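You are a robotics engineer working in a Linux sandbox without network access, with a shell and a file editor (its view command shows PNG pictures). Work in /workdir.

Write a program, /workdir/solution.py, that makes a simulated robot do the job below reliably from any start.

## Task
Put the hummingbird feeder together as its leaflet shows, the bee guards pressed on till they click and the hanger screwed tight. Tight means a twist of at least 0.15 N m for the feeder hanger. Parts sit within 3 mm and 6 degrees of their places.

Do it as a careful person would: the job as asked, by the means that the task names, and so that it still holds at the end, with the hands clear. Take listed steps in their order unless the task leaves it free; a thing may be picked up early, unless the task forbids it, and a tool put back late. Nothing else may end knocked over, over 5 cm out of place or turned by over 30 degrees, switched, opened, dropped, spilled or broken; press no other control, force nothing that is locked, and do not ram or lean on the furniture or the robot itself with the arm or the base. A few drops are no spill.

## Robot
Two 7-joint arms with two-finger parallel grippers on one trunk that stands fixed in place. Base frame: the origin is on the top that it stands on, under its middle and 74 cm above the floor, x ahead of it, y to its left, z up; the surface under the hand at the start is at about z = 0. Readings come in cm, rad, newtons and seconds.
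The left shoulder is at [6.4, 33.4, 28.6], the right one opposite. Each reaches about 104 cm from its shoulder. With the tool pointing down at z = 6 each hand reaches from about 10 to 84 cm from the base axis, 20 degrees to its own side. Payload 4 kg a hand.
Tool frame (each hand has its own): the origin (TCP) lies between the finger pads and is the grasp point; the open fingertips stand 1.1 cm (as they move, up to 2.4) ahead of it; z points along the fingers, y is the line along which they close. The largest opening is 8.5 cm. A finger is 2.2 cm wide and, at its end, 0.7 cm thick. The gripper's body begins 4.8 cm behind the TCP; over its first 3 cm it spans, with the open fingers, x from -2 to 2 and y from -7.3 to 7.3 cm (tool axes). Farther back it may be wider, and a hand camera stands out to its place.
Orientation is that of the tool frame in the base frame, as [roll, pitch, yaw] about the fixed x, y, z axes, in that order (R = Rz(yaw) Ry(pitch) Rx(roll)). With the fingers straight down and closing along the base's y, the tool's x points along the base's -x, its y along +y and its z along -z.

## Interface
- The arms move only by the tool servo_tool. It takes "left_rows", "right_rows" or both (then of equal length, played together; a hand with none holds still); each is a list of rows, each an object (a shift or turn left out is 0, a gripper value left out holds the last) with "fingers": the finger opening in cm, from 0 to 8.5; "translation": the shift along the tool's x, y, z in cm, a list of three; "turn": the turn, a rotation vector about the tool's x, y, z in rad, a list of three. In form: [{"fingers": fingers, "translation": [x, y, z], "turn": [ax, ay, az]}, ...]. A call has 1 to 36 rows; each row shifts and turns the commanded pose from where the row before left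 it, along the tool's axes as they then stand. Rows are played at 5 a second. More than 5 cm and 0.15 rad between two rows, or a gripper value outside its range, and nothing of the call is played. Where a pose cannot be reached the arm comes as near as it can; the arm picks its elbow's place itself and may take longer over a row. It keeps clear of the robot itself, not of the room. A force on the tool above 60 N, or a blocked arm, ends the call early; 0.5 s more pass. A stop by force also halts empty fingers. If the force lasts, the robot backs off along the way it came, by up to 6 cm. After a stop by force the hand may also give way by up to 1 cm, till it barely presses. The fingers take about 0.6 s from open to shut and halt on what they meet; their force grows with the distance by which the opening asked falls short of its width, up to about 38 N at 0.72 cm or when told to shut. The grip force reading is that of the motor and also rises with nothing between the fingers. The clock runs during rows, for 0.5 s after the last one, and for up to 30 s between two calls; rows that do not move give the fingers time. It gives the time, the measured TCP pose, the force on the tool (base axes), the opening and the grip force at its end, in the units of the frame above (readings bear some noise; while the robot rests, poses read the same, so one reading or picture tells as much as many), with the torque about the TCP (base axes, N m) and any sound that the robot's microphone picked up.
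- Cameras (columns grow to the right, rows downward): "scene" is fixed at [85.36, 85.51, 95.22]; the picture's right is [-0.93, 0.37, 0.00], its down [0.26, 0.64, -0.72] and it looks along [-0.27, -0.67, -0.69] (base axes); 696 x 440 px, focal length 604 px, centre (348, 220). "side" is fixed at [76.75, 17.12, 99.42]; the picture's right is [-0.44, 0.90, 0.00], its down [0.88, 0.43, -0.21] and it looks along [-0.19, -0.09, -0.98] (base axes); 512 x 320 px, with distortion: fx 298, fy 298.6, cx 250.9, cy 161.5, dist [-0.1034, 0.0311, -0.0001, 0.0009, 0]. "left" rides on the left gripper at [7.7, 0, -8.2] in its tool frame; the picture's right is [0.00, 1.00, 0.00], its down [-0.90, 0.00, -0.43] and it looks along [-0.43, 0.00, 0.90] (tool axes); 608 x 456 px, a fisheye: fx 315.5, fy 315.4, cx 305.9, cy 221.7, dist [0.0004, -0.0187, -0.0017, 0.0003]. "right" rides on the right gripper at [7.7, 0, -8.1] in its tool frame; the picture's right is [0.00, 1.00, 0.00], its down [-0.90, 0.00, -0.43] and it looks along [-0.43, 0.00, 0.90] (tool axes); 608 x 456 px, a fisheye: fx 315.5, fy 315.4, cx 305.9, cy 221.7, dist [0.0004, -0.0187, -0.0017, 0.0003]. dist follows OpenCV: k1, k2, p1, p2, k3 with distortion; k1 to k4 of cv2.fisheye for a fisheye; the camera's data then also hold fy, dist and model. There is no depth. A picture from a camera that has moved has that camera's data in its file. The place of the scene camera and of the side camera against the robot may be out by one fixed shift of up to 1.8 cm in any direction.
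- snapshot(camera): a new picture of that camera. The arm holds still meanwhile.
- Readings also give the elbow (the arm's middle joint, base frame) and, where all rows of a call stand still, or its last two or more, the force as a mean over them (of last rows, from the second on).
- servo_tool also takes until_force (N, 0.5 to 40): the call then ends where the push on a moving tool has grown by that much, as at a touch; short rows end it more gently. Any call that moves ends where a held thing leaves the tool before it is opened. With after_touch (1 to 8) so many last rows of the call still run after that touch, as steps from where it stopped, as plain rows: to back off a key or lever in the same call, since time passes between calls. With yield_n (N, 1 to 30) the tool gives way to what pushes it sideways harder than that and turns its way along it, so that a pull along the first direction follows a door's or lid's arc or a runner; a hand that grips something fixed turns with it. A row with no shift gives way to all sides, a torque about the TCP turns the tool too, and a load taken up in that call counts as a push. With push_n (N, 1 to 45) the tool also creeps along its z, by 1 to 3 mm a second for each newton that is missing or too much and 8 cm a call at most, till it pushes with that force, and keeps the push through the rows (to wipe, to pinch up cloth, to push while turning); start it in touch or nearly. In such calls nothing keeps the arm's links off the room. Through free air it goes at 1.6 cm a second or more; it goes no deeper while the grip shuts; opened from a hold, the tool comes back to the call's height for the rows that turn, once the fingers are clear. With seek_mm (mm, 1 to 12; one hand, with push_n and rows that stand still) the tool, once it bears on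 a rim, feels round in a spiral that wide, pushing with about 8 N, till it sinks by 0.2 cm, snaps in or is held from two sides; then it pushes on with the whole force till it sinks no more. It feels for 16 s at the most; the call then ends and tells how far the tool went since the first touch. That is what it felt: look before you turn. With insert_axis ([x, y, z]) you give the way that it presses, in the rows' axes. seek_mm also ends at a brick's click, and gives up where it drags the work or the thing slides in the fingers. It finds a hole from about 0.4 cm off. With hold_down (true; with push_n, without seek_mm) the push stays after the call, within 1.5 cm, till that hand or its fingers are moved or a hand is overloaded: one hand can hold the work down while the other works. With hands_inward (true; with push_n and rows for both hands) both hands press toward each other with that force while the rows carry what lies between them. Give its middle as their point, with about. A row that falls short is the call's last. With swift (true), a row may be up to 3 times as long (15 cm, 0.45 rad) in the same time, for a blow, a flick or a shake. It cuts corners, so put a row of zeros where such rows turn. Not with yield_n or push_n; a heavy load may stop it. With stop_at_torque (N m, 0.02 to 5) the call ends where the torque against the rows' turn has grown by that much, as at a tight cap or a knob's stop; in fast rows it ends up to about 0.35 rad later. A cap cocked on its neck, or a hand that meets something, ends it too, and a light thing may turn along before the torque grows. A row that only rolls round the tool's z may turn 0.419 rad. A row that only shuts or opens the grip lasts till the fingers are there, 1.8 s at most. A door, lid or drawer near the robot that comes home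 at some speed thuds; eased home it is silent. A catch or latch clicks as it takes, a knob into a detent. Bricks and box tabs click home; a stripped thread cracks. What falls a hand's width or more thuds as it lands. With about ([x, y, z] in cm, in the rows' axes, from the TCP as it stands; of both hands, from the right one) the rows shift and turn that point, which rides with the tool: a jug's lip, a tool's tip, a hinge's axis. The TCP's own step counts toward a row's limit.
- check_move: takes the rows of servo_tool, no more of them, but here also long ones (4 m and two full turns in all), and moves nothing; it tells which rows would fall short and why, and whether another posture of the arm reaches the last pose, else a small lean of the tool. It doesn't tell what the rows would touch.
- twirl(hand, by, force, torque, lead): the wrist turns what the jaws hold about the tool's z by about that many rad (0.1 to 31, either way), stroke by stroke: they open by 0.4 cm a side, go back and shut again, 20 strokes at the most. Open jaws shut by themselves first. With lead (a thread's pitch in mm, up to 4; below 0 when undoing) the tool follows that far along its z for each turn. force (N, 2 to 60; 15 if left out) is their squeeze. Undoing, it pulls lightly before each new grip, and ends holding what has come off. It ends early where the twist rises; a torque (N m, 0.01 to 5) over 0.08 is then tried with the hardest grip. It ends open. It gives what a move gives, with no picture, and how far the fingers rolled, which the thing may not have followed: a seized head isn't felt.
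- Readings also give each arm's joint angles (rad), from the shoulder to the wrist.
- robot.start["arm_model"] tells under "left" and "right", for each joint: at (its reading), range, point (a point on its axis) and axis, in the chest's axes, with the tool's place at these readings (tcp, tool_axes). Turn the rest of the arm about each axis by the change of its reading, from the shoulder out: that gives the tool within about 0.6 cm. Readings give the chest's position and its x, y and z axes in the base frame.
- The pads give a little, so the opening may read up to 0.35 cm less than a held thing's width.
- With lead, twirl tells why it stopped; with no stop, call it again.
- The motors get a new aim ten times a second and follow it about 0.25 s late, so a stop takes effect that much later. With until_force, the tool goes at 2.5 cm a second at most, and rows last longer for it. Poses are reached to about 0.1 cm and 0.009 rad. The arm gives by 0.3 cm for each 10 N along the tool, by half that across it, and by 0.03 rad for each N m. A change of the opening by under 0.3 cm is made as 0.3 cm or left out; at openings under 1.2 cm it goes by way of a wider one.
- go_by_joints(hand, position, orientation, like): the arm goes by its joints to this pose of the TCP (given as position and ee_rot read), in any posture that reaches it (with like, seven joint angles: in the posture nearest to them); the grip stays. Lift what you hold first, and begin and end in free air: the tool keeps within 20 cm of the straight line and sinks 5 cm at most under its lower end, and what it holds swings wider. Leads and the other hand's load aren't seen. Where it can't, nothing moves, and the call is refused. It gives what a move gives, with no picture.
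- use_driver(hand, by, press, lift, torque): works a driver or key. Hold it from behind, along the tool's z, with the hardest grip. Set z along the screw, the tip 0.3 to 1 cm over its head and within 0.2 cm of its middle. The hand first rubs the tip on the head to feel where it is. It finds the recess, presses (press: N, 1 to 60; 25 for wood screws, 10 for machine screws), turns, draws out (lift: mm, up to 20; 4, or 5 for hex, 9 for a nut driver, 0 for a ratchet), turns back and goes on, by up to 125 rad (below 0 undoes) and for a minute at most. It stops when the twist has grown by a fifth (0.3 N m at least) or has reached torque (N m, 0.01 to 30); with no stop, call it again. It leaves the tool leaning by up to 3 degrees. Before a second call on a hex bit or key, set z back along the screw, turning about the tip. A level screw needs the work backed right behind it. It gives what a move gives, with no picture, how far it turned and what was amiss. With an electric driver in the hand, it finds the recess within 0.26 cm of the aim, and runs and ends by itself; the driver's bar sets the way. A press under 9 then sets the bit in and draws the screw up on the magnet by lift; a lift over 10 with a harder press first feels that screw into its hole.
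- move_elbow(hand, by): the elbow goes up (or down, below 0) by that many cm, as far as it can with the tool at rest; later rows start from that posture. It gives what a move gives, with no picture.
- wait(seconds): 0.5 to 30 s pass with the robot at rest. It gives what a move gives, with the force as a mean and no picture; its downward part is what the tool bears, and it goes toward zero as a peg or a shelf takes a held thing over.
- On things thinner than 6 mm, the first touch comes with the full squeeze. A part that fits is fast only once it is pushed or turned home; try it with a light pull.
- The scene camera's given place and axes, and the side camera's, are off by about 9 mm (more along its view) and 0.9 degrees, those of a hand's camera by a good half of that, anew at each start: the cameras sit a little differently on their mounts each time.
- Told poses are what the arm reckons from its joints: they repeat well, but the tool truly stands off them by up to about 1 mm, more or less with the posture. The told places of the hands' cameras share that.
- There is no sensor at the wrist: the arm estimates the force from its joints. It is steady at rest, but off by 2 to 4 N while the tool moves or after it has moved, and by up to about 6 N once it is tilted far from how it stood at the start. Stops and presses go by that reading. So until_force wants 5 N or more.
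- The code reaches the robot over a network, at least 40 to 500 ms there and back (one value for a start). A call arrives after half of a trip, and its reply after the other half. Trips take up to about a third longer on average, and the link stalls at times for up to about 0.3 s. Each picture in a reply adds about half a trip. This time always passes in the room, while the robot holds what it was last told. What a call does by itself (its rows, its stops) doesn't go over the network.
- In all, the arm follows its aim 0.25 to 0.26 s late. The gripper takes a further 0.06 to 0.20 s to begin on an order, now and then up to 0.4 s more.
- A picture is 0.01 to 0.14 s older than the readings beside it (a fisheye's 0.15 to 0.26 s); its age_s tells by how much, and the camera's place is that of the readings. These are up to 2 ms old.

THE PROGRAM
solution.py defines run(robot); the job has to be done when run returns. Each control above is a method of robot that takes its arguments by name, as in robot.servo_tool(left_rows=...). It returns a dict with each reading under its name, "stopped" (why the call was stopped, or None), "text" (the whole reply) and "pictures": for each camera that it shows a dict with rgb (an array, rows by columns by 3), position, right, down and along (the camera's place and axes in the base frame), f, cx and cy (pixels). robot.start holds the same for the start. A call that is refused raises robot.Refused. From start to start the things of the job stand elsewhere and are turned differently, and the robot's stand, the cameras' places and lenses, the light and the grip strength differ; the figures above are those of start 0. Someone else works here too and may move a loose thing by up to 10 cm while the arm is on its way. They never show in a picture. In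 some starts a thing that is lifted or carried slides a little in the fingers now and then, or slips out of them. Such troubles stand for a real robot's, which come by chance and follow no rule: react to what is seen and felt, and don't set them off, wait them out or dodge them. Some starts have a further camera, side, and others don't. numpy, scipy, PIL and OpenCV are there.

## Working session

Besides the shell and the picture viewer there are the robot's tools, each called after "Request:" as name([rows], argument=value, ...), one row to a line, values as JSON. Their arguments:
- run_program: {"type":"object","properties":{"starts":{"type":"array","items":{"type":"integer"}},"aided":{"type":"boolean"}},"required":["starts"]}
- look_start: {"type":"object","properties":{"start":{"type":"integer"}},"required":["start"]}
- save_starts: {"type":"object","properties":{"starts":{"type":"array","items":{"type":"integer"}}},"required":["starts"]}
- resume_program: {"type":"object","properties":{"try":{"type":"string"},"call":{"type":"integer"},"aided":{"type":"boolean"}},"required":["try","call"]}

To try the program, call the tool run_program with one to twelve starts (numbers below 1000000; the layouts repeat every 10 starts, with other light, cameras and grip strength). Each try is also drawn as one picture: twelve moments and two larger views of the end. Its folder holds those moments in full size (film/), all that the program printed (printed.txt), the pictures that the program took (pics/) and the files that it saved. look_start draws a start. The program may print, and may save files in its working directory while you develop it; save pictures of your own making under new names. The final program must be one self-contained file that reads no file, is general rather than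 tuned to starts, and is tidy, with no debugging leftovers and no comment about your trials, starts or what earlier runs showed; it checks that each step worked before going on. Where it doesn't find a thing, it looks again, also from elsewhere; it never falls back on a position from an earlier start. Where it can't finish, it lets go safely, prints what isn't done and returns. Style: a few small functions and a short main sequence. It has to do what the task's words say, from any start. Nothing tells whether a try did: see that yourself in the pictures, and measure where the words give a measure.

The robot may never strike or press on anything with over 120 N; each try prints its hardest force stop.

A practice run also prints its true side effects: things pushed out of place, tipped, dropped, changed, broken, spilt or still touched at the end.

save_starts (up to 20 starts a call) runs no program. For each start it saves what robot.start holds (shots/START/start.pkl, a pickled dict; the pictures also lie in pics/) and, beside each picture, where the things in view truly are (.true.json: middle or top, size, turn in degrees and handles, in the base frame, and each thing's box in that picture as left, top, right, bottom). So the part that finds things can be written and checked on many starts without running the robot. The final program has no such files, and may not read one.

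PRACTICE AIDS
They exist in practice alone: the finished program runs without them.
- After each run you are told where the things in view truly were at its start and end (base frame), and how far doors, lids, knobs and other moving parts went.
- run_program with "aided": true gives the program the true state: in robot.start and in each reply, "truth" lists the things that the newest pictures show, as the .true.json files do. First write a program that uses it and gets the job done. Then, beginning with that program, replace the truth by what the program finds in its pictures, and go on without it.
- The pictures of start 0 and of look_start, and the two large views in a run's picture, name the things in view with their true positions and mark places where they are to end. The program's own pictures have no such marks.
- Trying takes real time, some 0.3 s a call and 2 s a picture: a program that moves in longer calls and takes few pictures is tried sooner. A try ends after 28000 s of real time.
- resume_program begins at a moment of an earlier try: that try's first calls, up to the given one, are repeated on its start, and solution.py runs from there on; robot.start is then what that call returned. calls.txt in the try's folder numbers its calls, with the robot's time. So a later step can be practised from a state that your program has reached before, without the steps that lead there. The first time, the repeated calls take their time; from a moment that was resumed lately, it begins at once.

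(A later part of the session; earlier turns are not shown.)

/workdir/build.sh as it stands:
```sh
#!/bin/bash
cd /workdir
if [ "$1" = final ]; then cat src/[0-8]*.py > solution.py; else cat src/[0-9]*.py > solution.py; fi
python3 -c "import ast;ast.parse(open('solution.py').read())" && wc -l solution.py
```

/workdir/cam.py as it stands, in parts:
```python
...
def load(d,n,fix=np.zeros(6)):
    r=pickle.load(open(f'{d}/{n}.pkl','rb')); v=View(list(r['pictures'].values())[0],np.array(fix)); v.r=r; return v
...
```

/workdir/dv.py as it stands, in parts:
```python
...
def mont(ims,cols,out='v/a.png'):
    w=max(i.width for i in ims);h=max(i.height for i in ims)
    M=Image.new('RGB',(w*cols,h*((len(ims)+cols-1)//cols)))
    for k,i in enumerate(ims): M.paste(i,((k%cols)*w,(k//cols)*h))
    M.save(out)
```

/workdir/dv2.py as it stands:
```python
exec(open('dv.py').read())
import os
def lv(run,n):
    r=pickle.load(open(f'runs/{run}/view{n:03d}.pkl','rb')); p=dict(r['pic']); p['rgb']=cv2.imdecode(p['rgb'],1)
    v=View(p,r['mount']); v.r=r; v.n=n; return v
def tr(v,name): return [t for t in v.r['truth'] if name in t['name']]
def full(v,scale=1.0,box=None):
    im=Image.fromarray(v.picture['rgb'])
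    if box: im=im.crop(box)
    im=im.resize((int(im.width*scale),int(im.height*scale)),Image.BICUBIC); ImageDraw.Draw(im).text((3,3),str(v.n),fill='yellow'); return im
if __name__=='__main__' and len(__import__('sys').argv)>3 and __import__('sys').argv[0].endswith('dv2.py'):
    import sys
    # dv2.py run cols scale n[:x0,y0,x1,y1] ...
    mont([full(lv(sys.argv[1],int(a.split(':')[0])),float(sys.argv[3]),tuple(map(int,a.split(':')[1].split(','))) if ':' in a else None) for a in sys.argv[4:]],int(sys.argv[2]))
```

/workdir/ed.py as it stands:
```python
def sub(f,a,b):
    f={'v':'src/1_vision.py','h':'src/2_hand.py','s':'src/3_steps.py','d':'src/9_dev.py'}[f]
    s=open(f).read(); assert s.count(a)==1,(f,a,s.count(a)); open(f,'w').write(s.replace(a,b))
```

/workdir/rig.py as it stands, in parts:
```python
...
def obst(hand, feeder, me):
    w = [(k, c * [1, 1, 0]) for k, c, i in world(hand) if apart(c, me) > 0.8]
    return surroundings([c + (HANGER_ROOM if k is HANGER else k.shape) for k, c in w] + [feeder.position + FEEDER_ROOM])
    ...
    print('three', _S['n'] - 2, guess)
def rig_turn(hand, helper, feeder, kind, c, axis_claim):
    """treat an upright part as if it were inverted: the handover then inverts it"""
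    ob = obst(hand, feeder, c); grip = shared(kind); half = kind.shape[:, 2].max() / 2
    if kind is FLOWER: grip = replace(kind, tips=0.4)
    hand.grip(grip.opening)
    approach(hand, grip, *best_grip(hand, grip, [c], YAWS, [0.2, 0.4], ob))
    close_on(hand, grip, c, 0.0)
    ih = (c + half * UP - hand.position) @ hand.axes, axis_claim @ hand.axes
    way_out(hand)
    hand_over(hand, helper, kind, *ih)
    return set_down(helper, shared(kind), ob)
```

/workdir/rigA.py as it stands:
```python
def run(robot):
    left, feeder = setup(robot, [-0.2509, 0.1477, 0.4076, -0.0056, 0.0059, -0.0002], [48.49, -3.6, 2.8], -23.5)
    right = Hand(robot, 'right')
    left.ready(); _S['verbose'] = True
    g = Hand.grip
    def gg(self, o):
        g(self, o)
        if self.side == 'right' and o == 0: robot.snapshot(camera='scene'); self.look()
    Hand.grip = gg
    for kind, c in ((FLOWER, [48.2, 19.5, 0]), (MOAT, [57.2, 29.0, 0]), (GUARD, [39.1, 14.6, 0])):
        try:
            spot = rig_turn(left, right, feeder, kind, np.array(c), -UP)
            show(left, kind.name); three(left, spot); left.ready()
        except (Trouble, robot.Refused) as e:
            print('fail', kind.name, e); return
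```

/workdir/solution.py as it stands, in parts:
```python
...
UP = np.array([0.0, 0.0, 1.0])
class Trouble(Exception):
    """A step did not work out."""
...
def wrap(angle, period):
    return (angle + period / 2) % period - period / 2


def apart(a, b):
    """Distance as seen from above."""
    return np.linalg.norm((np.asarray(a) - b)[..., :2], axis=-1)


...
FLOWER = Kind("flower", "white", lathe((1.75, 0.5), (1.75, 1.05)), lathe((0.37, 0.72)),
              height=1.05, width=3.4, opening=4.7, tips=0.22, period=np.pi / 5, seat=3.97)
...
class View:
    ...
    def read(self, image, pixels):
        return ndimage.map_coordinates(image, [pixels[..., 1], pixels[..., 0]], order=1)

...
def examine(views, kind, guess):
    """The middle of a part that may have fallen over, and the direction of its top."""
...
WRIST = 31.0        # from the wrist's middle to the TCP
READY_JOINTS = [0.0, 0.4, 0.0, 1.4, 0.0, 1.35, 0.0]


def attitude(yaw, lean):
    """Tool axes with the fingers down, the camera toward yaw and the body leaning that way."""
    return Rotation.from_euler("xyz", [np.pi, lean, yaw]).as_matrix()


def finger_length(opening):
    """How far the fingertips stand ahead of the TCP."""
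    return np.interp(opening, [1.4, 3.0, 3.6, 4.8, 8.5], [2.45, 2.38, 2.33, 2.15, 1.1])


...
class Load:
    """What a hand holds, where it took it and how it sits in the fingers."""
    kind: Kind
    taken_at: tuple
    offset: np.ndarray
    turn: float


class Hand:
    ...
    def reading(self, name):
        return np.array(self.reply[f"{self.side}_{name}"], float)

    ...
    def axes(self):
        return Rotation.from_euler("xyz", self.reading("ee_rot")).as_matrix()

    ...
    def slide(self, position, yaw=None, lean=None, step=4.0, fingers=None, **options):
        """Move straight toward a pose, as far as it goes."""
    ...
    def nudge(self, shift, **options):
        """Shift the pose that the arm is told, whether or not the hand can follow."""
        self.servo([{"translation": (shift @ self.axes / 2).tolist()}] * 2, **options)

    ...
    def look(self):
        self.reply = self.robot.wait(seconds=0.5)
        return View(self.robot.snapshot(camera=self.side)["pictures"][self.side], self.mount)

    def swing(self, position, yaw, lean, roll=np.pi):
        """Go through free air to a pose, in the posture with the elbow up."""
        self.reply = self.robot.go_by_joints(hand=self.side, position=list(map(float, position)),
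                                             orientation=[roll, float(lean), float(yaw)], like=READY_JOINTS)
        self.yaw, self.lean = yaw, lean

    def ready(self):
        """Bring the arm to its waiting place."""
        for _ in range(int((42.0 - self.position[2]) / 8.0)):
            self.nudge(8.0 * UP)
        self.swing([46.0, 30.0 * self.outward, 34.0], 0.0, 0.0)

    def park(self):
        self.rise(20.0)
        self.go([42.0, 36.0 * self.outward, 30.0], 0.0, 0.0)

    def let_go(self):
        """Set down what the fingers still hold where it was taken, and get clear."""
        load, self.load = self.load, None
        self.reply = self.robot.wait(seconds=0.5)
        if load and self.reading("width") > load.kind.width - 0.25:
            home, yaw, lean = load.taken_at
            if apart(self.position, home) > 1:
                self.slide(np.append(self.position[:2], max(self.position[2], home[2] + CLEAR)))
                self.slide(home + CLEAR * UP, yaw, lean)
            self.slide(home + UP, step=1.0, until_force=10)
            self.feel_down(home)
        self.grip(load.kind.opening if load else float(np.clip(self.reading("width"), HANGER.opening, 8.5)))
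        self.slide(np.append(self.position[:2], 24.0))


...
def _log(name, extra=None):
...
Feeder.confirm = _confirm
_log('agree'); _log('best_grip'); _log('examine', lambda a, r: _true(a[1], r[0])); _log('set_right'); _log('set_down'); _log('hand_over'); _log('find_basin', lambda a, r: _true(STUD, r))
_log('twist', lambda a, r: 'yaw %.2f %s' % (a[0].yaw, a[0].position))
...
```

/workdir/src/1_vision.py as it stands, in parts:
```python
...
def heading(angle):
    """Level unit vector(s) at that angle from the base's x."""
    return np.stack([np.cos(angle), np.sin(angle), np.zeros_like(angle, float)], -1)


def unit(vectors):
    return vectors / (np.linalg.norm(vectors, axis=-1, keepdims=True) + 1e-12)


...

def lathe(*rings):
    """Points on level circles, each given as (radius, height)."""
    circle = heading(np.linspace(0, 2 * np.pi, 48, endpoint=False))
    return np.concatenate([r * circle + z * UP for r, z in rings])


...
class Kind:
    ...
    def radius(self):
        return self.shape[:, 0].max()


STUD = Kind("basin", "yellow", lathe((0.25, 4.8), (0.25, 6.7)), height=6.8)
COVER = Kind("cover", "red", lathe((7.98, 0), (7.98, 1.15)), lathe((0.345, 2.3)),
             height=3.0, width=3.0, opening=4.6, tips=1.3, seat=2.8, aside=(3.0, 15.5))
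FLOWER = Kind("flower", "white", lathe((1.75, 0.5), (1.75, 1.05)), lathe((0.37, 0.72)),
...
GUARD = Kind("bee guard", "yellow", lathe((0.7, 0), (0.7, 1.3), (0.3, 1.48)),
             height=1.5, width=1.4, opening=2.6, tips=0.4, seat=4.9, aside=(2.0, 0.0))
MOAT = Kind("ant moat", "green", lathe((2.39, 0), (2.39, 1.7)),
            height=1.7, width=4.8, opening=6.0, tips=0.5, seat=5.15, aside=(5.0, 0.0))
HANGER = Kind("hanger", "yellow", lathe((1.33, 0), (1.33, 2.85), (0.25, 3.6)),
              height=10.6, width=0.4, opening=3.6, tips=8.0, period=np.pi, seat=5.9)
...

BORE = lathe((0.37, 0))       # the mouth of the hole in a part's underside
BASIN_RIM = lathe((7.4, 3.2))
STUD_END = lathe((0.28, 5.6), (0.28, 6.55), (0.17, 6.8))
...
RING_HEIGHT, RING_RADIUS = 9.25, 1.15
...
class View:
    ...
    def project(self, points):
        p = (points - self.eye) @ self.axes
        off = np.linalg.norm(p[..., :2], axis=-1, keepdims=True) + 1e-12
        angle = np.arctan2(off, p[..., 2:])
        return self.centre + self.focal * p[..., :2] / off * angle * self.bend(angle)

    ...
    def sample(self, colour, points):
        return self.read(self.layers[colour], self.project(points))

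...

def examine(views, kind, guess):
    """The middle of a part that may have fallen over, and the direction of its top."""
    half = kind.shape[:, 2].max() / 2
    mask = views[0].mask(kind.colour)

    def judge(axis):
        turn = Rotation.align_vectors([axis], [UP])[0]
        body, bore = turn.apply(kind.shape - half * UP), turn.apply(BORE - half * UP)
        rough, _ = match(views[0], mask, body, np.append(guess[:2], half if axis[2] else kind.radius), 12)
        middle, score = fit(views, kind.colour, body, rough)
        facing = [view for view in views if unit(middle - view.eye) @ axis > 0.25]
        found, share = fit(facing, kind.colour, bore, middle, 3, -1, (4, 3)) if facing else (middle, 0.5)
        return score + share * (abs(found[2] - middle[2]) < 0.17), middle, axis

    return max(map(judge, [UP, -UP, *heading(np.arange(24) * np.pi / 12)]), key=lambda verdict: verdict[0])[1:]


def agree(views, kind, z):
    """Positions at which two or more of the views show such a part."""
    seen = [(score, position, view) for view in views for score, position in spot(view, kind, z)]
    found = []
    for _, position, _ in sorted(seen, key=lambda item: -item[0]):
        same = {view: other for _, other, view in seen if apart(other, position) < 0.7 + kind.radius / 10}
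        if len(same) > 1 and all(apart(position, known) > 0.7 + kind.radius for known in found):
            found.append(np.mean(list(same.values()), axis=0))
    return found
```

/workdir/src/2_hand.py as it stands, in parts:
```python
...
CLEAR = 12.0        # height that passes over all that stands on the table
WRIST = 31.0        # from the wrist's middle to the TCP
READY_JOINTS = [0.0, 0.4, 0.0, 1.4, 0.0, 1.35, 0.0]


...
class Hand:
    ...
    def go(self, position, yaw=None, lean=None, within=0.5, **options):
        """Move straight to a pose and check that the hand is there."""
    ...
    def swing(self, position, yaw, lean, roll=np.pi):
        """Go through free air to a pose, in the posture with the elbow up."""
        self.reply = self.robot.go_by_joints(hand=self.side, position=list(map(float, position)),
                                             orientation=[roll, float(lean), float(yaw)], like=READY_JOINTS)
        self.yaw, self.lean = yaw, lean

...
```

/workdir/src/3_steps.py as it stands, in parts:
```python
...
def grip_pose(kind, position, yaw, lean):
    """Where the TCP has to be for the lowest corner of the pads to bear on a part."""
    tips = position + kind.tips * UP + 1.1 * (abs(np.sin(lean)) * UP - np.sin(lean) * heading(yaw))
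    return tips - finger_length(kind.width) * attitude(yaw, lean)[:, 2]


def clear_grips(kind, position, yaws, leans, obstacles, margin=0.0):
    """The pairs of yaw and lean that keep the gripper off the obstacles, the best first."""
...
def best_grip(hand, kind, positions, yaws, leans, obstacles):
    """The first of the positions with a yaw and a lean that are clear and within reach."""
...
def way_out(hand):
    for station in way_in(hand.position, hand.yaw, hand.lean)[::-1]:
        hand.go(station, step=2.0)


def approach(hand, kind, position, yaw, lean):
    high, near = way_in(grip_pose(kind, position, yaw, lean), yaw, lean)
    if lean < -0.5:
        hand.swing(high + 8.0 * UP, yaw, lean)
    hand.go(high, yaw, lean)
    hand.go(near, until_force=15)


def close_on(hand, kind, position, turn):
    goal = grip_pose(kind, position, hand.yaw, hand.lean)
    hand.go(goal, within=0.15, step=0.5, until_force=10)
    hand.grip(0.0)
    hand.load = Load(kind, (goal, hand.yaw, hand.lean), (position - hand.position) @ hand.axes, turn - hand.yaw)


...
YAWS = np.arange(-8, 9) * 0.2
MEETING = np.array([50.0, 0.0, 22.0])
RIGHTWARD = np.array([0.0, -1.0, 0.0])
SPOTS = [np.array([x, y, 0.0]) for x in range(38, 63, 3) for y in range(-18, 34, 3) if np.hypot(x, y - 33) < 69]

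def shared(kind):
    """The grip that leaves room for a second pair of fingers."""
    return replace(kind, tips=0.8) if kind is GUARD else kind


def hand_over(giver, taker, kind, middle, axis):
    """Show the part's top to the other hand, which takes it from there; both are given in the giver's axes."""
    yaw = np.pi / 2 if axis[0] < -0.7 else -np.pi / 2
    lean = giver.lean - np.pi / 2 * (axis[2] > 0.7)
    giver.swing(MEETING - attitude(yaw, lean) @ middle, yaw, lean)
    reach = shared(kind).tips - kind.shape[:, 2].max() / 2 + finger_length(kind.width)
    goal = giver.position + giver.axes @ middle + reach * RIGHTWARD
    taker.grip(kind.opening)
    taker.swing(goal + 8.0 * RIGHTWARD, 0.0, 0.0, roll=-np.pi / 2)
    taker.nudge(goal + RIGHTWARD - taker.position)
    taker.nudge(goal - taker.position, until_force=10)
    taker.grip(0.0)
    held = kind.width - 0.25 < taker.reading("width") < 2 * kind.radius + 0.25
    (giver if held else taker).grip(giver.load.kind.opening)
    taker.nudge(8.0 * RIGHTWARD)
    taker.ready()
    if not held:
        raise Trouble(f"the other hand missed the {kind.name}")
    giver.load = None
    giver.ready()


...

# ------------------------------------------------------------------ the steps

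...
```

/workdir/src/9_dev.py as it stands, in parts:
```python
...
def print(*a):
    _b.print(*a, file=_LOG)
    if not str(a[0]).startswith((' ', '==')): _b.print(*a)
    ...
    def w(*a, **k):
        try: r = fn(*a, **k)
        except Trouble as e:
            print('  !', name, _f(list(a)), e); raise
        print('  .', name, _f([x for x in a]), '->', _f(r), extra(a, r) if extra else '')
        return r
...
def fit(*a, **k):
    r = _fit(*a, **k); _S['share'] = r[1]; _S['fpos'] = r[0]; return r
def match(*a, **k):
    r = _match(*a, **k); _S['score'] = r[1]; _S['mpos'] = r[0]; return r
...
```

```bash
cd /workdir && cat > e9.py <<'E'
exec(open('ed.py').read())
s=open('src/3_steps.py').read()
a=s.index('def hand_over'); b=s.index('# ------------------------------------------------------------------ the steps')
new='''def open_spot(hand, kind, yaw, lean, obstacles):
    """A free place on the table, and the pose in which that hand sets a part down there."""
    spots = sorted(SPOTS, key=lambda spot: 0.03 * apart(spot, (52, 16, 0)) - min(apart(obstacles, spot).min(), 7))
    spot, _, _ = best_grip(hand, kind, spots, [yaw], [lean], obstacles)
    return spot, (grip_pose(kind, spot, yaw, lean), yaw, lean)


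def hand_over(giver, taker, kind, middle, axis, home):
    """Show the part's top to the other hand, which takes it by that; its middle and axis are in the giver's axes."""
    yaw = np.pi / 2 if axis[0] < -0.7 else -np.pi / 2
    lean = giver.lean - np.pi / 2 * (axis[2] > 0.7)
    giver.swing(MEETING - attitude(yaw, lean) @ middle, yaw, lean)
    reach = shared(kind).tips - kind.shape[:, 2].max() / 2 + finger_length(kind.width)
    goal = giver.position + giver.axes @ middle + reach * RIGHTWARD
    taker.grip(kind.opening)
    taker.swing(goal + 16.0 * RIGHTWARD, 0.0, 0.0, roll=-np.pi / 2)
    for short in (8.0, 1.0, 0.0):
        taker.nudge(goal + short * RIGHTWARD - taker.position, until_force=12)
    taker.grip(0.0)
    if kind.width - 0.25 < taker.reading("width") < 2 * kind.radius + 0.25:
        giver.grip(giver.load.kind.opening)
        giver.load, taker.load = None, Load(kind, home)
    else:
        taker.grip(kind.opening)
    taker.nudge(8.0 * RIGHTWARD)
    taker.park()
    if giver.load:
        raise Trouble(f"the other hand missed the {kind.name}")
    giver.ready()


def seize(hand, kind, position, yaws, leans, obstacles):
    hand.grip(kind.opening)
    approach(hand, kind, *best_grip(hand, kind, [position], yaws, leans, obstacles))
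    close_on(hand, kind, position, 0.0)


def set_right(hand, helper, kind, place, obstacles):
    """Stand a fallen part up and move one out of a tight spot; give the place where it then stands."""
    low = replace(kind, tips=0.2, width=2 * kind.radius, opening=2 * kind.radius + 1.3)
    for _ in range(4):
        middle, axis = examine(look_round(hand, place), kind, place)
        place = middle * [1, 1, 0]
        if axis[2] > 0 and clear_grips(kind, place, YAWS[::3], [0.0, -0.25, 0.25], obstacles, 0.3):
            return place
        yaws = YAWS if axis[2] else [wrap(np.arctan2(axis[1], axis[0]), np.pi)]
        grip = (shared(kind), place, yaws, [0.2, 0.4]) if axis[2] else (low, place - 1.15 * axis, yaws, [0.0])
        if axis[2] > 0 or not clear_grips(*grip, obstacles):
            seize(hand, low, place, yaws, [0.0, -0.4, 0.4, -0.7, -0.9], obstacles)
            way_out(hand)
            place, hand.load.home = open_spot(hand, low, hand.yaw, hand.lean, obstacles)
            hand.let_go()
            continue
        place, home = open_spot(helper, shared(kind), 0.0, 0.0, obstacles)
        seize(hand, *grip, obstacles)
        in_hand = (middle - hand.position) @ hand.axes, axis @ hand.axes
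        way_out(hand)
        try:
            hand_over(hand, helper, kind, *in_hand, home)
        finally:
            helper.let_go()
            helper.park()
    raise Trouble(f"the {kind.name} does not stand upright")


'''
open('src/3_steps.py','w').write(s[:a]+new+s[b:])
sub('s','''def shared(kind):''','''def look_round(hand, place):
    hand.ready()
    views = []
    for shift in ((1, 0, 14), (-1, 13, 14), (-1, -13, 14)):
        hand.slide(np.clip(place + shift, -22, [70, 38, 14]), fingers=8.5)
        views.append(hand.look())
    return views


def shared(kind):''')
sub('h','    taken_at: tuple\n    offset: np.ndarray\n    turn: float\n','    home: tuple                 # position, yaw and lean of the hand for setting it down\n    offset: np.ndarray = None\n    turn: float = 0.0\n')
sub('h','What a hand holds, where it took it and how it sits in the fingers.','What a hand holds, where it can be set down and how it sits in the fingers.')
sub('h','load.taken_at','load.home')
sub('h','Set down what the fingers still hold where it was taken, and get clear.','Set down what the fingers still hold, and get clear.')
sub('h','''        self.reply = self.robot.go_by_joints(hand=self.side, position=list(map(float, position)),
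                                             orientation=[roll, float(lean), float(yaw)], like=READY_JOINTS)
''','''        sideways = self.outward * Rotation.from_euler("xyz", [roll, lean, yaw]).as_matrix()[1, 2]
        self.reply = self.robot.go_by_joints(hand=self.side, position=list(map(float, position)),
                                             orientation=[roll, float(lean), float(yaw)],
                                             like=[0.0, 0.4, 0.0, 1.4, 1.5 * sideways, 1.35, 0.0])
''')
sub('h','READY_JOINTS = [0.0, 0.4, 0.0, 1.4, 0.0, 1.35, 0.0]\n','')
sub('d',"_log('set_down')","_log('open_spot')")
s=open('rig.py').read(); s=s[:s.index('def rig_turn')]+'''def rig_turn(hand, helper, feeder, kind, c, axis_claim):
    ob = obst(hand, feeder, c); grip = shared(kind); half = kind.shape[:, 2].max() / 2
    if kind is FLOWER: grip = replace(kind, tips=0.4)
    place, home = open_spot(helper, shared(kind), 0.0, 0.0, ob)
    seize(hand, grip, c, YAWS, [0.2, 0.4], ob)
    ih = (c + half * UP - hand.position) @ hand.axes, axis_claim @ hand.axes
    way_out(hand)
    try: hand_over(hand, helper, kind, *ih, home)
    finally: helper.let_go(); helper.park()
    return place
'''
open('rig.py','w').write(s)
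E
python3 e9.py; ./build.sh; sed -i 's/three(left, spot)/look_round(left, spot); print("three", _S["n"] - 2)/; s/if self.side == .right. and o == 0: .*/if self.side == "right" and o == 0: robot.snapshot(camera="scene")/' rigA.py; cat rig.py rigA.py >> solution.py
```

```text
1040 solution.py
```

Request:
resume_program(try="024_start40", call=196, aided=true)

```text
start 40: the program ran to its end; ended at 488 s after 108 calls; force stops 0; side effects: none; picture: runs/030_start40/film.png
truly, at the start (base frame, cm): nectar basin middle [48.4, -3.8, 3.4], turned 78.0 degrees; feeder cover middle [52.0, -30.0, 1.5], turned 67.0 degrees; feeder flower middle [61.4, 9.2, 0.5], turned 98.0 degrees; feeder flower middle [54.7, 10.4, 0.5], turned 92.0 degrees; feeder flower middle [47.1, 9.4, 0.5], turned 144.0 degrees; feeder flower middle [48.3, 19.5, 0.5], turned 160.0 degrees; ant moat middle [57.2, 28.9, 0.9], turned 92.0 degrees; bee guard middle [37.3, 3.4, 0.8], turned 86.0 degrees; bee guard middle [39.9, 22.0, 0.8], turned 94.0 degrees; bee guard middle [35.8, 13.3, 0.8], turned 87.0 degrees; bee guard middle [39.1, 14.6, 0.8], turned 77.0 degrees; feeder hanger middle [40.1, 28.3, 5.3], turned 86.0 degrees; feeder leaflet middle [21.2, 2.6, 13.3], turned 96.0 degrees
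truly, at the end (base frame, cm): 
WORLD flower [('lower', [61.4, 9.2, 0.5], 0), ('lower', [54.7, 10.4, 0.5], 0), ('lower', [47.1, 9.4, 0.5], 0), ('lower', [49.9, 18.0, 0.5], 180), (' moat', [57.3, 29.0, 0.9], 0), ('guard', [37.3, 3.4, 0.8], 0), ('guard', [58.1, 21.2, 0.7], 90), ('guard', [35.8, 13.3, 0.8], 0), ('guard', [39.1, 14.6, 0.8], 0), ('anger', [40.1, 28.3, 5.3], 0)]
three 2
WORLD ant moat []
three 6
fail bee guard the left hand was stopped: stopped in row 5 (left hand): the held thing left the tool; the commanded pose is now the measured one
```

```bash
cd /workdir && grep -v '^WORLD' runs/030_start40/log.txt | sed -E 's/ T \[[^]]*\]//' | cut -c1-150 | grep -E "swing|stopped|thud|three|fail|open_spot| r \[(49|50)\.[0-9]+ +-[0-3]\." | grep -v "\[-*3.14 -*0\.  " | head -50
```

```text
  . open_spot [R flower 0.00 0.00 arr] -> [[50. 18.  0.] [[50.   18.    2.57] 0.00 0.00]] 
    >> swing 315.1 l [49.94  2.39 22.32] [ 3.14 -1.37 -1.57] E [37. 61. 34.] [-0.7   1.44 -1.38  1.86 -0.06  0.43  1.65] 
    >> swing 320.4 r [ 50.01 -18.08  22.  ] [-1.57 -0.    0.  ] E [ 31. -65.  41.] [-0.9   1.29 -0.93  1.75 -0.68  1.06  0.79] 
    > 327.7 r [50.05 -2.97 22.02] F [ 3.5 -1.  -5.4] w 4.61 E [ 38. -59.  37.]  
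    > 328.8 r [50.14 -2.12 22.04] F [ 0.6  0.  -4.4] w 4.61 E [ 39. -58.  37.]  
    > 330.3 r [50.07 -2.11 22.04] F [ 0.4 -0.6 -4.8] w 3.56 E [ 39. -58.  37.]  
three 2
    >> swing 382.0 l [46.03 29.99 33.99] [-3.14  0.   -0.  ] E [15. 33. 70.] [ 0.01  0.22 -0.08  1.5   0.02  1.42 -0.09] 
  . open_spot [R ant moat 0.00 0.00 arr] -> [[ 38. -18.   0.] [[ 38.   -18.     2.65] 0.00 0.00]] 
    >> swing 405.0 l [50.03  1.92 22.37] [-3.13 -1.37 -1.58] E [37. 60. 35.] [-0.69  1.44 -1.38  1.86 -0.08  0.41  1.67] 
    >> swing 410.4 r [ 50.06 -17.8   22.04] [-1.57  0.    0.  ] E [ 31. -65.  41.] [-0.89  1.28 -0.93  1.75 -0.69  1.05  0.79] 
    > 417.6 r [50.1  -2.81 22.03] F [ 0.9 -0.1 -4. ] w 5.99 E [ 38. -58.  38.]  
    > 418.6 r [50.05 -1.73 21.99] F [ 1.3  1.1 -3.8] w 5.99 E [ 39. -58.  37.]  
    > 420.4 r [50.02 -1.78 22.07] F [ 1.6  1.6 -2.7] w 4.81 E [ 39. -58.  37.]  
    > 444.7 r [ 38.04 -17.94   2.69] F [ 1.  -0.6  1.3] w 4.81 E [ 31. -30.  62.] stopped in row 5 (right hand): the force on the tool changed by as m
three 6
    >> swing 473.2 l [45.99 29.98 33.95] [ 3.14 -0.01 -0.01] E [15. 34. 70.] [-0.02  0.22 -0.11  1.51  0.02  1.41 -0.09] 
  . open_spot [R bee guard 0.00 0.00 arr] -> [[53. 15.  0.] [[53.   15.    3.25] 0.00 0.00]] 
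    > 488.1 l [40.11 14.61 15.  ] F [ 0.7 -0.5  0. ] w 0.0 E [26. 28. 65.] stopped in row 5 (left hand): the held thing left the tool; the commanded p
fail bee guard the left hand was stopped: stopped in row 5 (left hand): the held thing left the tool; the commanded pose is now the measured one
```

```bash
cd /workdir && tail -9 runs/030_start40/log.txt | cut -c1-150; tail -8 runs/030_start40/calls.txt; python3 - <<'E'
from PIL import Image
ims=[Image.open(f'shots/{k}/pics/000_scene.png').convert('RGB').resize((348,220)) for k in range(10)]
M=Image.new('RGB',(348*4,220*3))
for k,i in enumerate(ims): M.paste(i,((k%4)*348,(k//4)*220))
M.save('v/a.png')
E
```

```text
    > 474.9 l [45.99 29.99 33.94] F [ 1.1 -1.   0.1] T [0.43 0.21 0.18] w 2.56 E [15. 34. 70.]  
  . best_grip [L bee guard [[39.1 14.6  0. ]] arr [0.20 0.40] arr] -> [[39.1 14.6  0. ] 0.00 0.20] 
    > 477.7 l [40.01 14.61 15.52] F [ 1.4 -1.5  1. ] T [0.45 0.18 0.  ] w 2.56 E [26. 28. 65.]  
    > 481.6 l [40.17 14.6   7.27] F [-0.4 -1.1  0.9] T [ 0.34 -0.14 -0.07] w 2.56 E [30. 26. 62.]  
    > 483.8 l [39.46 14.69  3.37] F [ 0.4 -1.8  1.5] T [0.45 0.06 0.05] w 2.56 E [32. 25. 60.]  
    > 485.6 l [39.38 14.59  3.43] F [ 0.6 -1.8  1.4] T [0.46 0.03 0.09] w 1.31 E [32. 25. 60.]  
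    > 486.7 l [40.21 14.58  7.25] F [-0.2 -1.2 -1.7] T [0.35 0.   0.06] w 1.31 E [30. 26. 62.]  
    > 488.1 l [40.11 14.61 15.  ] F [ 0.7 -0.5  0. ] T [ 0.26  0.12 -0.18] w 0.0 E [26. 28. 65.] stopped in row 5 (left hand): the held thing left the
fail bee guard the left hand was stopped: stopped in row 5 (left hand): the held thing left the tool; the commanded pose is now the measured one
297 473.4 s snapshot
298 474.9 s servo_tool
299 477.7 s servo_tool
300 481.6 s servo_tool
301 483.8 s servo_tool
302 485.6 s servo_tool
303 486.7 s servo_tool
304 488.1 s servo_tool
```

View /workdir/v/a.png

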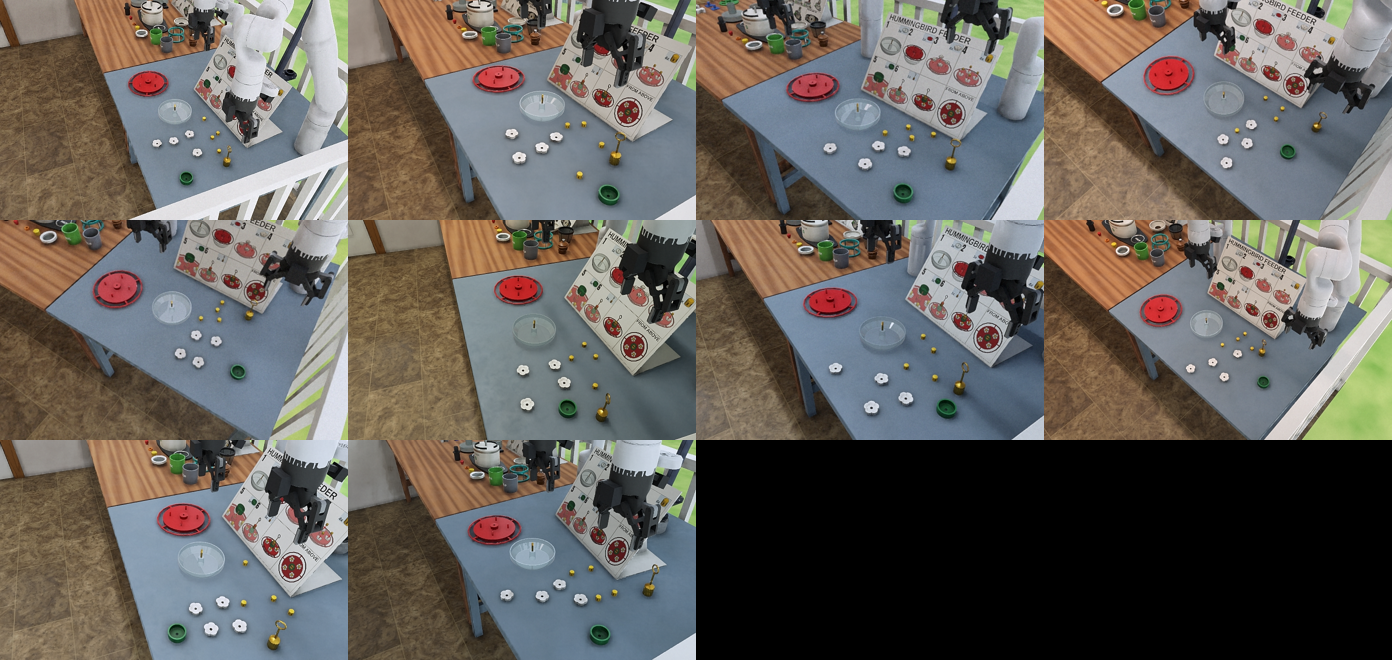

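```bash
cd /workdir && cat > e10.py <<'E'
exec(open('ed.py').read())
sub('h','''        sideways = self.outward * Rotation.from_euler("xyz", [roll, lean, yaw]).as_matrix()[1, 2]
''','')
sub('h','''orientation=[roll, float(lean), float(yaw)],
                                             like=[0.0, 0.4, 0.0, 1.4, 1.5 * sideways, 1.35, 0.0])''','''orientation=[roll, float(lean), float(yaw)], like=READY_JOINTS)''')
sub('h','''to the TCP
''','''to the TCP
READY_JOINTS = [0.0, 0.4, 0.0, 1.4, 0.0, 1.35, 0.0]
''')
sub('h','in the posture with the elbow up.','in the posture that the arm works from.')
sub('s','''    if lean < -0.5:
        hand.swing(high + 8.0 * UP, yaw, lean)
    hand.go(high, yaw, lean)
''','''    hand.go(high, yaw, lean)
    if lean < -0.5:
        hand.reply = hand.robot.move_elbow(hand=hand.side, by=20.0)
''')
sub('s','MEETING = np.array([50.0, 0.0, 22.0])','MEETING = np.array([50.0, 0.0, 30.0])')
sub('s','replace(kind, tips=0.8) if','replace(kind, tips=0.75, opening=2.0) if')
E
python3 e10.py; ./build.sh; cat > t46.py <<'E'
exec(open('dv2.py').read().split("if __name__")[0])
CASES=[('024_start40',(3,4,5),GUARD,(57.9,20.3,0),'lying'),('030_start40',(2,3,4),FLOWER,(49.9,18,0),'inv'),('029_start40',(2,3,4),FLOWER,(38,-18,0),'inv'),('030_start40',(6,7,8),MOAT,(38,-18,0),'inv'),
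('027_start40',(2,3,4),MOAT,(66.4,41.2,0),'up'),('023_start40',(4,5,6),HANGER,(64,19.6,0),'lying -x'),('023_start40',(8,9,10),FLOWER,(57,22.4,0),'up'),('023_start40',(14,),GUARD,(35.6,38.1,0),'inv'),
('030_start40',(2,3,4),FLOWER,(54.7,10.4,0),'up'),('030_start40',(2,3,4),GUARD,(58.1,21.2,0),'lying'),('030_start40',(2,3,4),MOAT,(57.3,29,0),'up'),('024_start40',(3,4,5),FLOWER,(61.4,9.2,0),'up')]
if __name__=='__main__':
    ims=[]
    for run,ns,k,c,t in CASES[:5]+CASES[8:9]:
        for n in ns:
            v=lv(run,n); x,y=v.project(np.array(c)+0.6*UP).astype(int); h=int(10+16*k.radius)
            ims.append(full(v,220/(2*h),(x-h,y-h,x+h,y+h)))
    mont(ims,6)
E
python3 t46.py
```

```text
1039 solution.py
```

View /workdir/v/a.png

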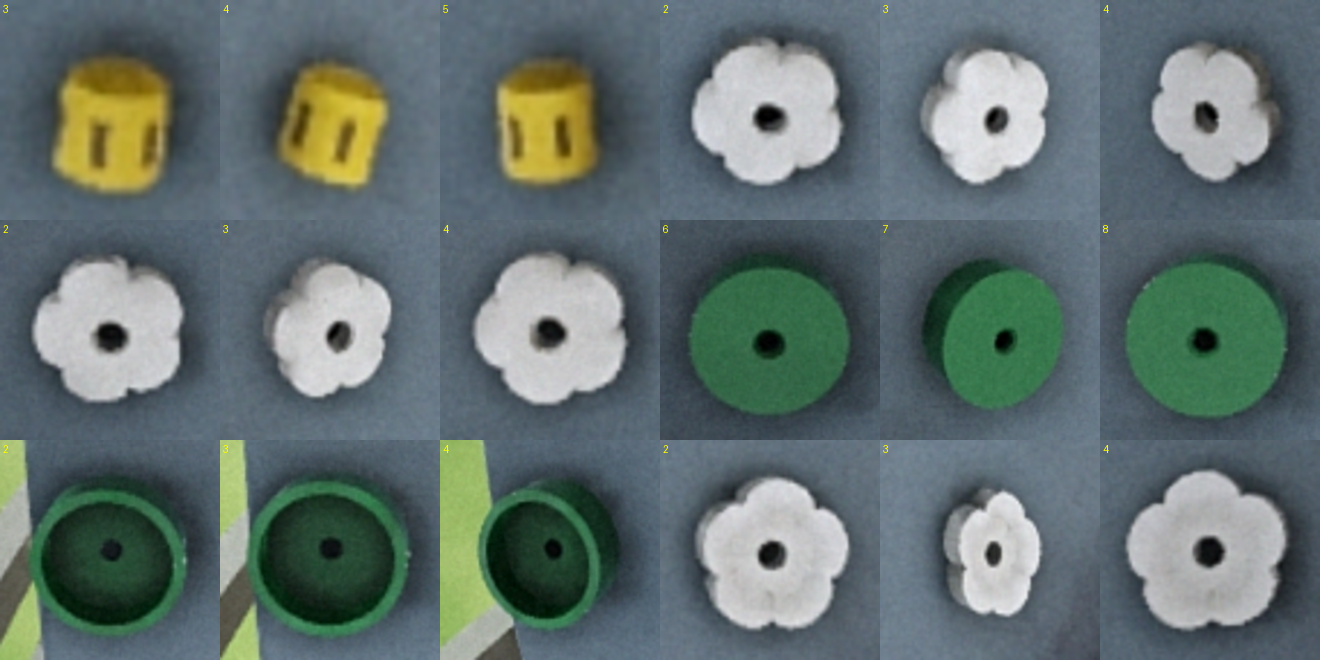

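```bash
cd /workdir && cat > t47.py <<'E'
exec(open('t46.py').read().split("if __name__=='__main__':\n    ims")[0])
def parts(views, kind, guess, axis):
    half = kind.shape[:, 2].max() / 2
    mask = views[0].mask(kind.colour)
    turn = Rotation.align_vectors([axis], [UP])[0]
    body, bore = turn.apply(kind.shape - half * UP), turn.apply(BORE - half * UP)
    rough, _ = match(views[0], mask, body, np.append(guess[:2], half if axis[2] else kind.radius), 12)
    middle, score = fit(views, kind.colour, body, rough)
    facing = [view for view in views if unit(middle - view.eye) @ axis > 0.25]
    found, share = fit(facing, kind.colour, bore, middle, 3, -1, (4, 3)) if facing else (middle, 0.5)
    dark=[ (v.read(v.bright,v.project(middle-half*axis+0.3*(bore+half*axis))).mean()/v.read(v.bright,v.project(middle-half*axis+1.5*(bore+half*axis))).mean()).round(2) for v in facing]
    return score, share, found-middle, middle, dark
for run,ns,k,c,t in CASES:
    vs=[lv(run,n) for n in ns]; print(run,k.name,t)
    L=[(parts(vs,k,np.array(c),a),np.degrees(np.arctan2(a[1],a[0]))) for a in heading(np.arange(24)*np.pi/12)]
    i=int(np.argmax([l[0][0] for l in L]))
    for tag,r in (('up',parts(vs,k,np.array(c),UP)),('inv',parts(vs,k,np.array(c),-UP)),('%.0f'%L[i][1],L[i][0]),('%.0f'%L[(i+12)%24][1],L[(i+12)%24][0])):
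        print('   %5s %.2f %.2f'%(tag,r[0],r[1]),r[2].round(2),r[3].round(2),np.array(r[4]))
E
python3 t47.py 2>&1 | grep -v -i warn
```

```text
024_start40 bee guard lying
      up 0.51 0.50 [0. 0. 0.] [57.78 20.32  0.74] []
     inv 0.56 0.30 [0.2  0.   0.63] [57.88 20.32  0.74] [1.01 1.16 1.08]
     180 0.93 0.47 [-0.07 -0.17  0.12] [57.73 20.35  0.7 ] [0.93 1.05 0.93]
       0 0.92 0.50 [0. 0. 0.] [57.88 20.35  0.7 ] []
030_start40 flower inv
      up 0.59 0.50 [0. 0. 0.] [49.92 18.06  0.52] []
     inv 0.44 1.00 [ 0.14 -0.14 -0.08] [49.72 18.19  0.52] [0.3  0.27 0.49]
       0 0.27 0.50 [0. 0. 0.] [50.88 18.3   1.75] []
     180 0.19 0.20 [-0.4   0.43 -0.61] [50.17 18.16  1.75] [1.09 1.01 0.99]
029_start40 flower inv
      up 0.57 0.50 [0. 0. 0.] [ 38.12 -17.93   0.52] []
     inv 0.41 0.97 [ 0.13  0.08 -0.03] [ 37.94 -18.03   0.53] [0.18 0.32 0.26]
      15 0.31 0.50 [0. 0. 0.] [ 38.54 -17.9    1.75] []
    -165 0.20 0.48 [-0.33  0.07 -0.48] [ 38.16 -18.04   1.75] [0.42 1.17]
030_start40 ant moat inv
      up 0.91 0.50 [0. 0. 0.] [ 38.02 -17.9    0.85] []
     inv 0.91 0.86 [ 0.02 -0.03 -0.14] [ 38.02 -17.9    0.85] [0.06 0.08 0.07]
     165 0.26 0.00 [0. 0. 0.] [ 38.04 -17.89   2.39] [1.07 1.05]
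     -15 0.26 0.50 [0. 0. 0.] [ 38.04 -17.89   2.39] []
027_start40 ant moat up
      up 0.83 0.50 [0. 0. 0.] [66.42 41.28  0.85] []
     inv 0.83 0.27 [ 0.32 -0.12  0.03] [66.42 41.28  0.85] [1.21 1.03 1.09]
      90 0.26 0.56 [ 0.32 -0.12  0.83] [66.98 40.53  2.39] [1.17]
     -90 0.26 0.50 [0. 0. 0.] [66.98 40.53  2.39] []
023_start40 hanger lying -x
      up 0.32 0.50 [0. 0. 0.] [64.01 19.6   1.8 ] []
     inv 0.25 0.16 [0.01 0.08 0.06] [64.51 19.53  1.8 ] [1.03 0.93 1.25]
     180 0.69 0.94 [-0.8   0.03 -1.97] [63.8  19.62  1.33] [0.56]
       0 0.65 0.50 [0. 0. 0.] [64.49 19.63  1.33] []
023_start40 flower up
      up 0.40 0.50 [0. 0. 0.] [56.96 22.51  0.52] []
     inv 0.32 1.00 [ 0.18 -0.15 -0.35] [56.86 22.62  0.52] [0.93 0.13 0.84]
      15 0.29 0.50 [0. 0. 0.] [57.01 22.33  1.75] []
    -165 0.28 0.46 [-0.06 -0.13  0.55] [57.49 22.46  1.75] [1.14]
023_start40 bee guard inv
      up 0.93 0.50 [0. 0. 0.] [35.54 38.1   0.74] []
     inv 0.90 1.00 [0.53 0.06 0.99] [35.63 38.11  0.74] [0.18]
       0 0.81 0.50 [0. 0. 0.] [35.67 38.08  0.7 ] []
     180 0.79 0.39 [ 0.09 -0.15  0.31] [35.49 38.08  0.7 ] [0.78]
030_start40 flower up
      up 0.44 0.50 [0. 0. 0.] [54.64 10.39  0.52] []
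     inv 0.30 1.00 [ 0.08  0.17 -0.33] [54.6  10.3   0.52] [0.72 1.11 0.13]
      45 0.31 0.50 [0. 0. 0.] [54.38 10.39  1.75] []
    -135 0.31 0.63 [-0.3  -0.42 -0.8 ] [54.74 10.75  1.75] [0.8  1.17]
030_start40 bee guard lying
      up 0.50 0.50 [0. 0. 0.] [58.03 21.36  0.74] []
     inv 0.47 0.06 [0.11 0.07 0.04] [58.02 21.41  0.74] [1.12 1.14 1.26]
     -30 0.81 0.50 [-0.08 -0.07  0.19] [58.1  21.28  0.7 ] [0.78]
     150 0.73 0.50 [0. 0. 0.] [57.99 21.35  0.7 ] []
030_start40 ant moat up
      up 0.84 0.50 [0. 0. 0.] [57.27 29.01  0.85] []
     inv 0.84 0.43 [-0.07  0.12 -0.12] [57.27 29.01  0.85] [1.24 0.34 1.01]
     105 0.25 0.38 [ 0.01  0.37 -0.2 ] [57.19 28.51  2.39] [0.94 1.25]
     -75 0.25 0.50 [0. 0. 0.] [57.19 28.51  2.39] []
024_start40 flower up
      up 0.45 0.50 [0. 0. 0.] [61.42  9.05  0.52] []
     inv 0.37 0.24 [0.18 0.24 1.12] [61.43  8.8   0.52] [1.18 1.1  0.78]
    -120 0.25 0.35 [0.28 0.12 0.02] [61.75  9.89  1.75] [1.02 1.06]
      60 0.24 0.50 [0. 0. 0.] [61.5   9.47  1.75] []
```

```bash
cd /workdir && cat > t48.py <<'E'
exec(open('t46.py').read().split("if __name__=='__main__':\n    ims")[0])
def sunk(view, middle):
    """how far the hole lies under the plane of the bright face"""
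    g=np.arange(-2.1,2.11,0.05); P=middle*[1,1,0]+np.stack(np.meshgrid(g,g,[1.05]),-1)[:,:,0]
    s=view.sample('white',P); lev=np.median(s[apart(P,middle)<1.2])
    lab,n=ndimage.label(s>0.85*lev); face=lab==np.argmax(np.bincount(lab.ravel())[1:])+1
    full_=ndimage.binary_fill_holes(face); hole=full_&~face
    off=P[hole].mean(0)-P[full_].mean(0); ray=(view.eye-middle); t=ray[:2]/ray[2]
    return off[:2]@t/(t@t), np.linalg.norm(t)
for run,ns,k,c,t in CASES:
    if k is not FLOWER: continue
    vs=[lv(run,n) for n in ns]; m,_=fit(vs,'white',k.shape,np.array(c))
    p,sh=fit(vs,'white',k.hole,m,3,-1,(4,3,2))
    print(run,t,p.round(2),round(sh,2),np.array([sunk(v,m) for v in vs]).round(2).tolist())
# survey views of upright flowers in many starts
import glob
for d in sorted(glob.glob('runs/021_*')):
    run=d[5:]; L=[l for l in open(d+'/log.txt') if '. agree' in l and ' flower ' in l][0]
    ns=[int(x[1:]) for x in L.split('[[')[1].split(']')[0].split()]; vs=[lv(run,n) for n in ns]; out=[]
    for c in agree(vs,FLOWER,0.0):
        p,sh=fit(vs,'white',FLOWER.hole,c,3,-1,(4,3,2)); S=np.array([sunk(v,c) for v in vs]); w=S[:,1]**2
        out.append('%.2f/%.2f'%(p[2],(S[:,0]*w).sum()/w.sum()))
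    print(run,*out)
E
python3 t48.py 2>&1 | grep -v -i warn
```

```text
030_start40 inv [49.86 18.06  0.25] 0.98 [[-0.24, 0.39], [-0.21, 0.67], [-0.21, 0.65]]
029_start40 inv [ 38.07 -17.95   0.3 ] 0.87 [[-0.29, 0.38], [-0.22, 0.67], [-0.23, 0.33]]
023_start40 up [57.05 22.47 -0.02] 1.0 [[0.35, 0.45], [0.32, 0.45], [0.5, 0.45]]
030_start40 up [54.68 10.47  0.  ] 1.0 [[0.33, 0.41], [0.35, 0.96], [0.34, 0.24]]
024_start40 up [61.46  9.18 -0.02] 1.0 [[0.33, 0.57], [0.36, 1.13], [0.37, 0.15]]
021_start24 -0.06/0.43 -0.08/0.35 -0.06/0.37 -0.06/0.36
021_start30 0.02/0.33 0.01/0.38 -0.04/0.42 -0.06/0.40
021_start31 0.00/0.38 0.01/0.41 0.00/0.40 0.06/0.42
021_start32 -0.10/0.36 -0.09/0.38 -0.07/0.36 -0.12/0.39
021_start33 -0.01/0.41 -0.01/0.41 -0.07/0.42 0.00/0.39
021_start34 -0.13/0.37 -0.10/0.38 -0.09/0.38 -0.17/0.40
021_start35 -0.08/0.39 -0.07/0.43 -0.13/0.41 -0.10/0.37
021_start36 -0.04/0.42 -0.06/0.37 -0.04/0.37 0.04/0.36
021_start37 -0.23/0.49 -0.09/0.45 -0.10/0.40 -0.07/0.44
021_start38 0.08/0.36 0.01/0.40 0.03/0.35 0.02/0.37
021_start39 -0.14/0.39 -0.15/0.40 -0.15/0.39 -0.14/0.38
021_start40 -0.04/0.34 -0.01/0.34 0.01/0.35 -0.02/0.37
```

```bash
cd /workdir && cat > e11.py <<'E'
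exec(open('ed.py').read())
s=open('src/1_vision.py').read()
a=s.index('def examine'); b=s.index('def agree')
new='''def hole_depth(view, flower):
    """Positive for a flower that shows its dished top, whose hole appears shifted toward the camera."""
    grid = np.arange(-2.1, 2.1, 0.05)
    points = flower + np.stack(np.meshgrid(grid, grid, [FLOWER.height / 2]), -1)[:, :, 0]
    shine, off = view.sample("white", points), apart(points, flower)
    face = (shine > 0.85 * np.median(shine[off < 1.2])) & (off < 2.1)
    whole = ndimage.binary_fill_holes(face)
    hole = whole & ~face & (off < 0.9)
    return (points[hole].mean(0) - points[whole].mean(0)) @ (view.eye - flower) if hole.any() else 0.0


def like_a_top(views, kind, middle, end):
    """How much the end of a part in that direction looks like its top."""
    if kind is FLOWER:
        return end[2] * sum(hole_depth(view, middle) for view in views)
    if kind is HANGER:
        ring = middle + (RING_HEIGHT - kind.middle) * end + lathe((0.6, 0), (RING_RADIUS, 0))
        return end[2] or np.mean([view.read(view.mask("yellow") * 1.0, view.project(ring)) for view in views])
    mouth = middle + kind.middle * end + along(end).apply(lathe((0.12, 0), (0.55, 0)))
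    shades = [view.read(view.bright, view.project(mouth)).reshape(2, -1).mean(1) + 1.0
              for view in views if unit(view.eye - middle) @ end > 0.35]
    return max((bore / rim for bore, rim in shades), default=0.7)


def examine(views, kind, guess):
    """The middle of a part that may have fallen over, and the direction of its top."""
    mask, fits = views[0].mask(kind.colour), []
    for axis in [UP, *(heading(np.arange(24) * np.pi / 12) if kind in (GUARD, HANGER) else [])]:
        body = along(axis).apply(kind.shape - kind.middle * UP)
        rough, _ = match(views[0], mask, body, np.append(guess[:2], kind.middle if axis[2] else kind.radius), 12)
        fits.append((*fit(views, kind.colour, body, rough), axis))
    middle, share, axis = max(fits, key=lambda found: found[1])
    if share < 0.2:
        raise Trouble(f"the {kind.name} is not where it was")
    return middle, max(axis, -axis, key=partial(like_a_top, views, kind, middle))


'''
open('src/1_vision.py','w').write(s[:a]+new+s[b:])
sub('v','''BORE = lathe((0.37, 0))       # the mouth of the hole in a part's underside
''','')
sub('v','''        return self.shape[:, 0].max()
''','''        return self.shape[:, 0].max()

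    @property
    def middle(self):
        return self.shape[:, 2].max() / 2
''')
sub('v','''def lathe(''','''def along(axis):
    """A rotation that turns up into that direction."""
    return Rotation.align_vectors([axis], [UP])[0]


def lathe(''')
sub('s','kind.shape[:, 2].max() / 2','kind.middle')
sub('s','((1, 0, 14), (-1, 13, 14), (-1, -13, 14))','((4, 0, 13), (-1, 13, 13), (-1, -13, 13))')
sub('s','[70, 38, 14]','[70, 38, 13]')
E
python3 e11.py; ./build.sh; cat > t49.py <<'E'
exec(open('t46.py').read().split("if __name__=='__main__':\n    ims")[0])
for run,ns,k,c,t in CASES:
    vs=[lv(run,n) for n in ns]; m,a=examine(vs,k,np.array(c)); print(k.name,t,m.round(2),a.round(2),round(like_a_top(vs,k,m,a),2),round(like_a_top(vs,k,m,-a),2))
E
python3 t49.py
```

```text
1067 solution.py
bee guard lying [57.73 20.35  0.7 ] [ 1. -0. -0.] 0.94 0.7
flower inv [49.92 18.06  0.52] [-0. -0. -1.] 4.86 -4.86
flower inv [ 38.12 -17.93   0.52] [-0. -0. -1.] 3.63 -3.63
ant moat inv [ 38.02 -17.9    0.85] [-0. -0. -1.] 0.7 0.09
ant moat up [66.42 41.28  0.85] [0. 0. 1.] 1.2 0.7
hanger lying -x [63.8  19.62  1.33] [-1.  0.  0.] 0.47 0.01
flower up [56.96 22.51  0.52] [0. 0. 1.] 4.82 -4.82
bee guard inv [35.54 38.1   0.74] [-0. -0. -1.] 0.7 0.23
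flower up [54.64 10.39  0.52] [0. 0. 1.] 8.59 -8.59
bee guard lying [58.1  21.28  0.7 ] [ 0.87 -0.5   0.  ] 0.7 0.7
ant moat up [57.27 29.01  0.85] [0. 0. 1.] 1.24 0.7
flower up [61.42  9.05  0.52] [0. 0. 1.] 11.79 -11.79
```

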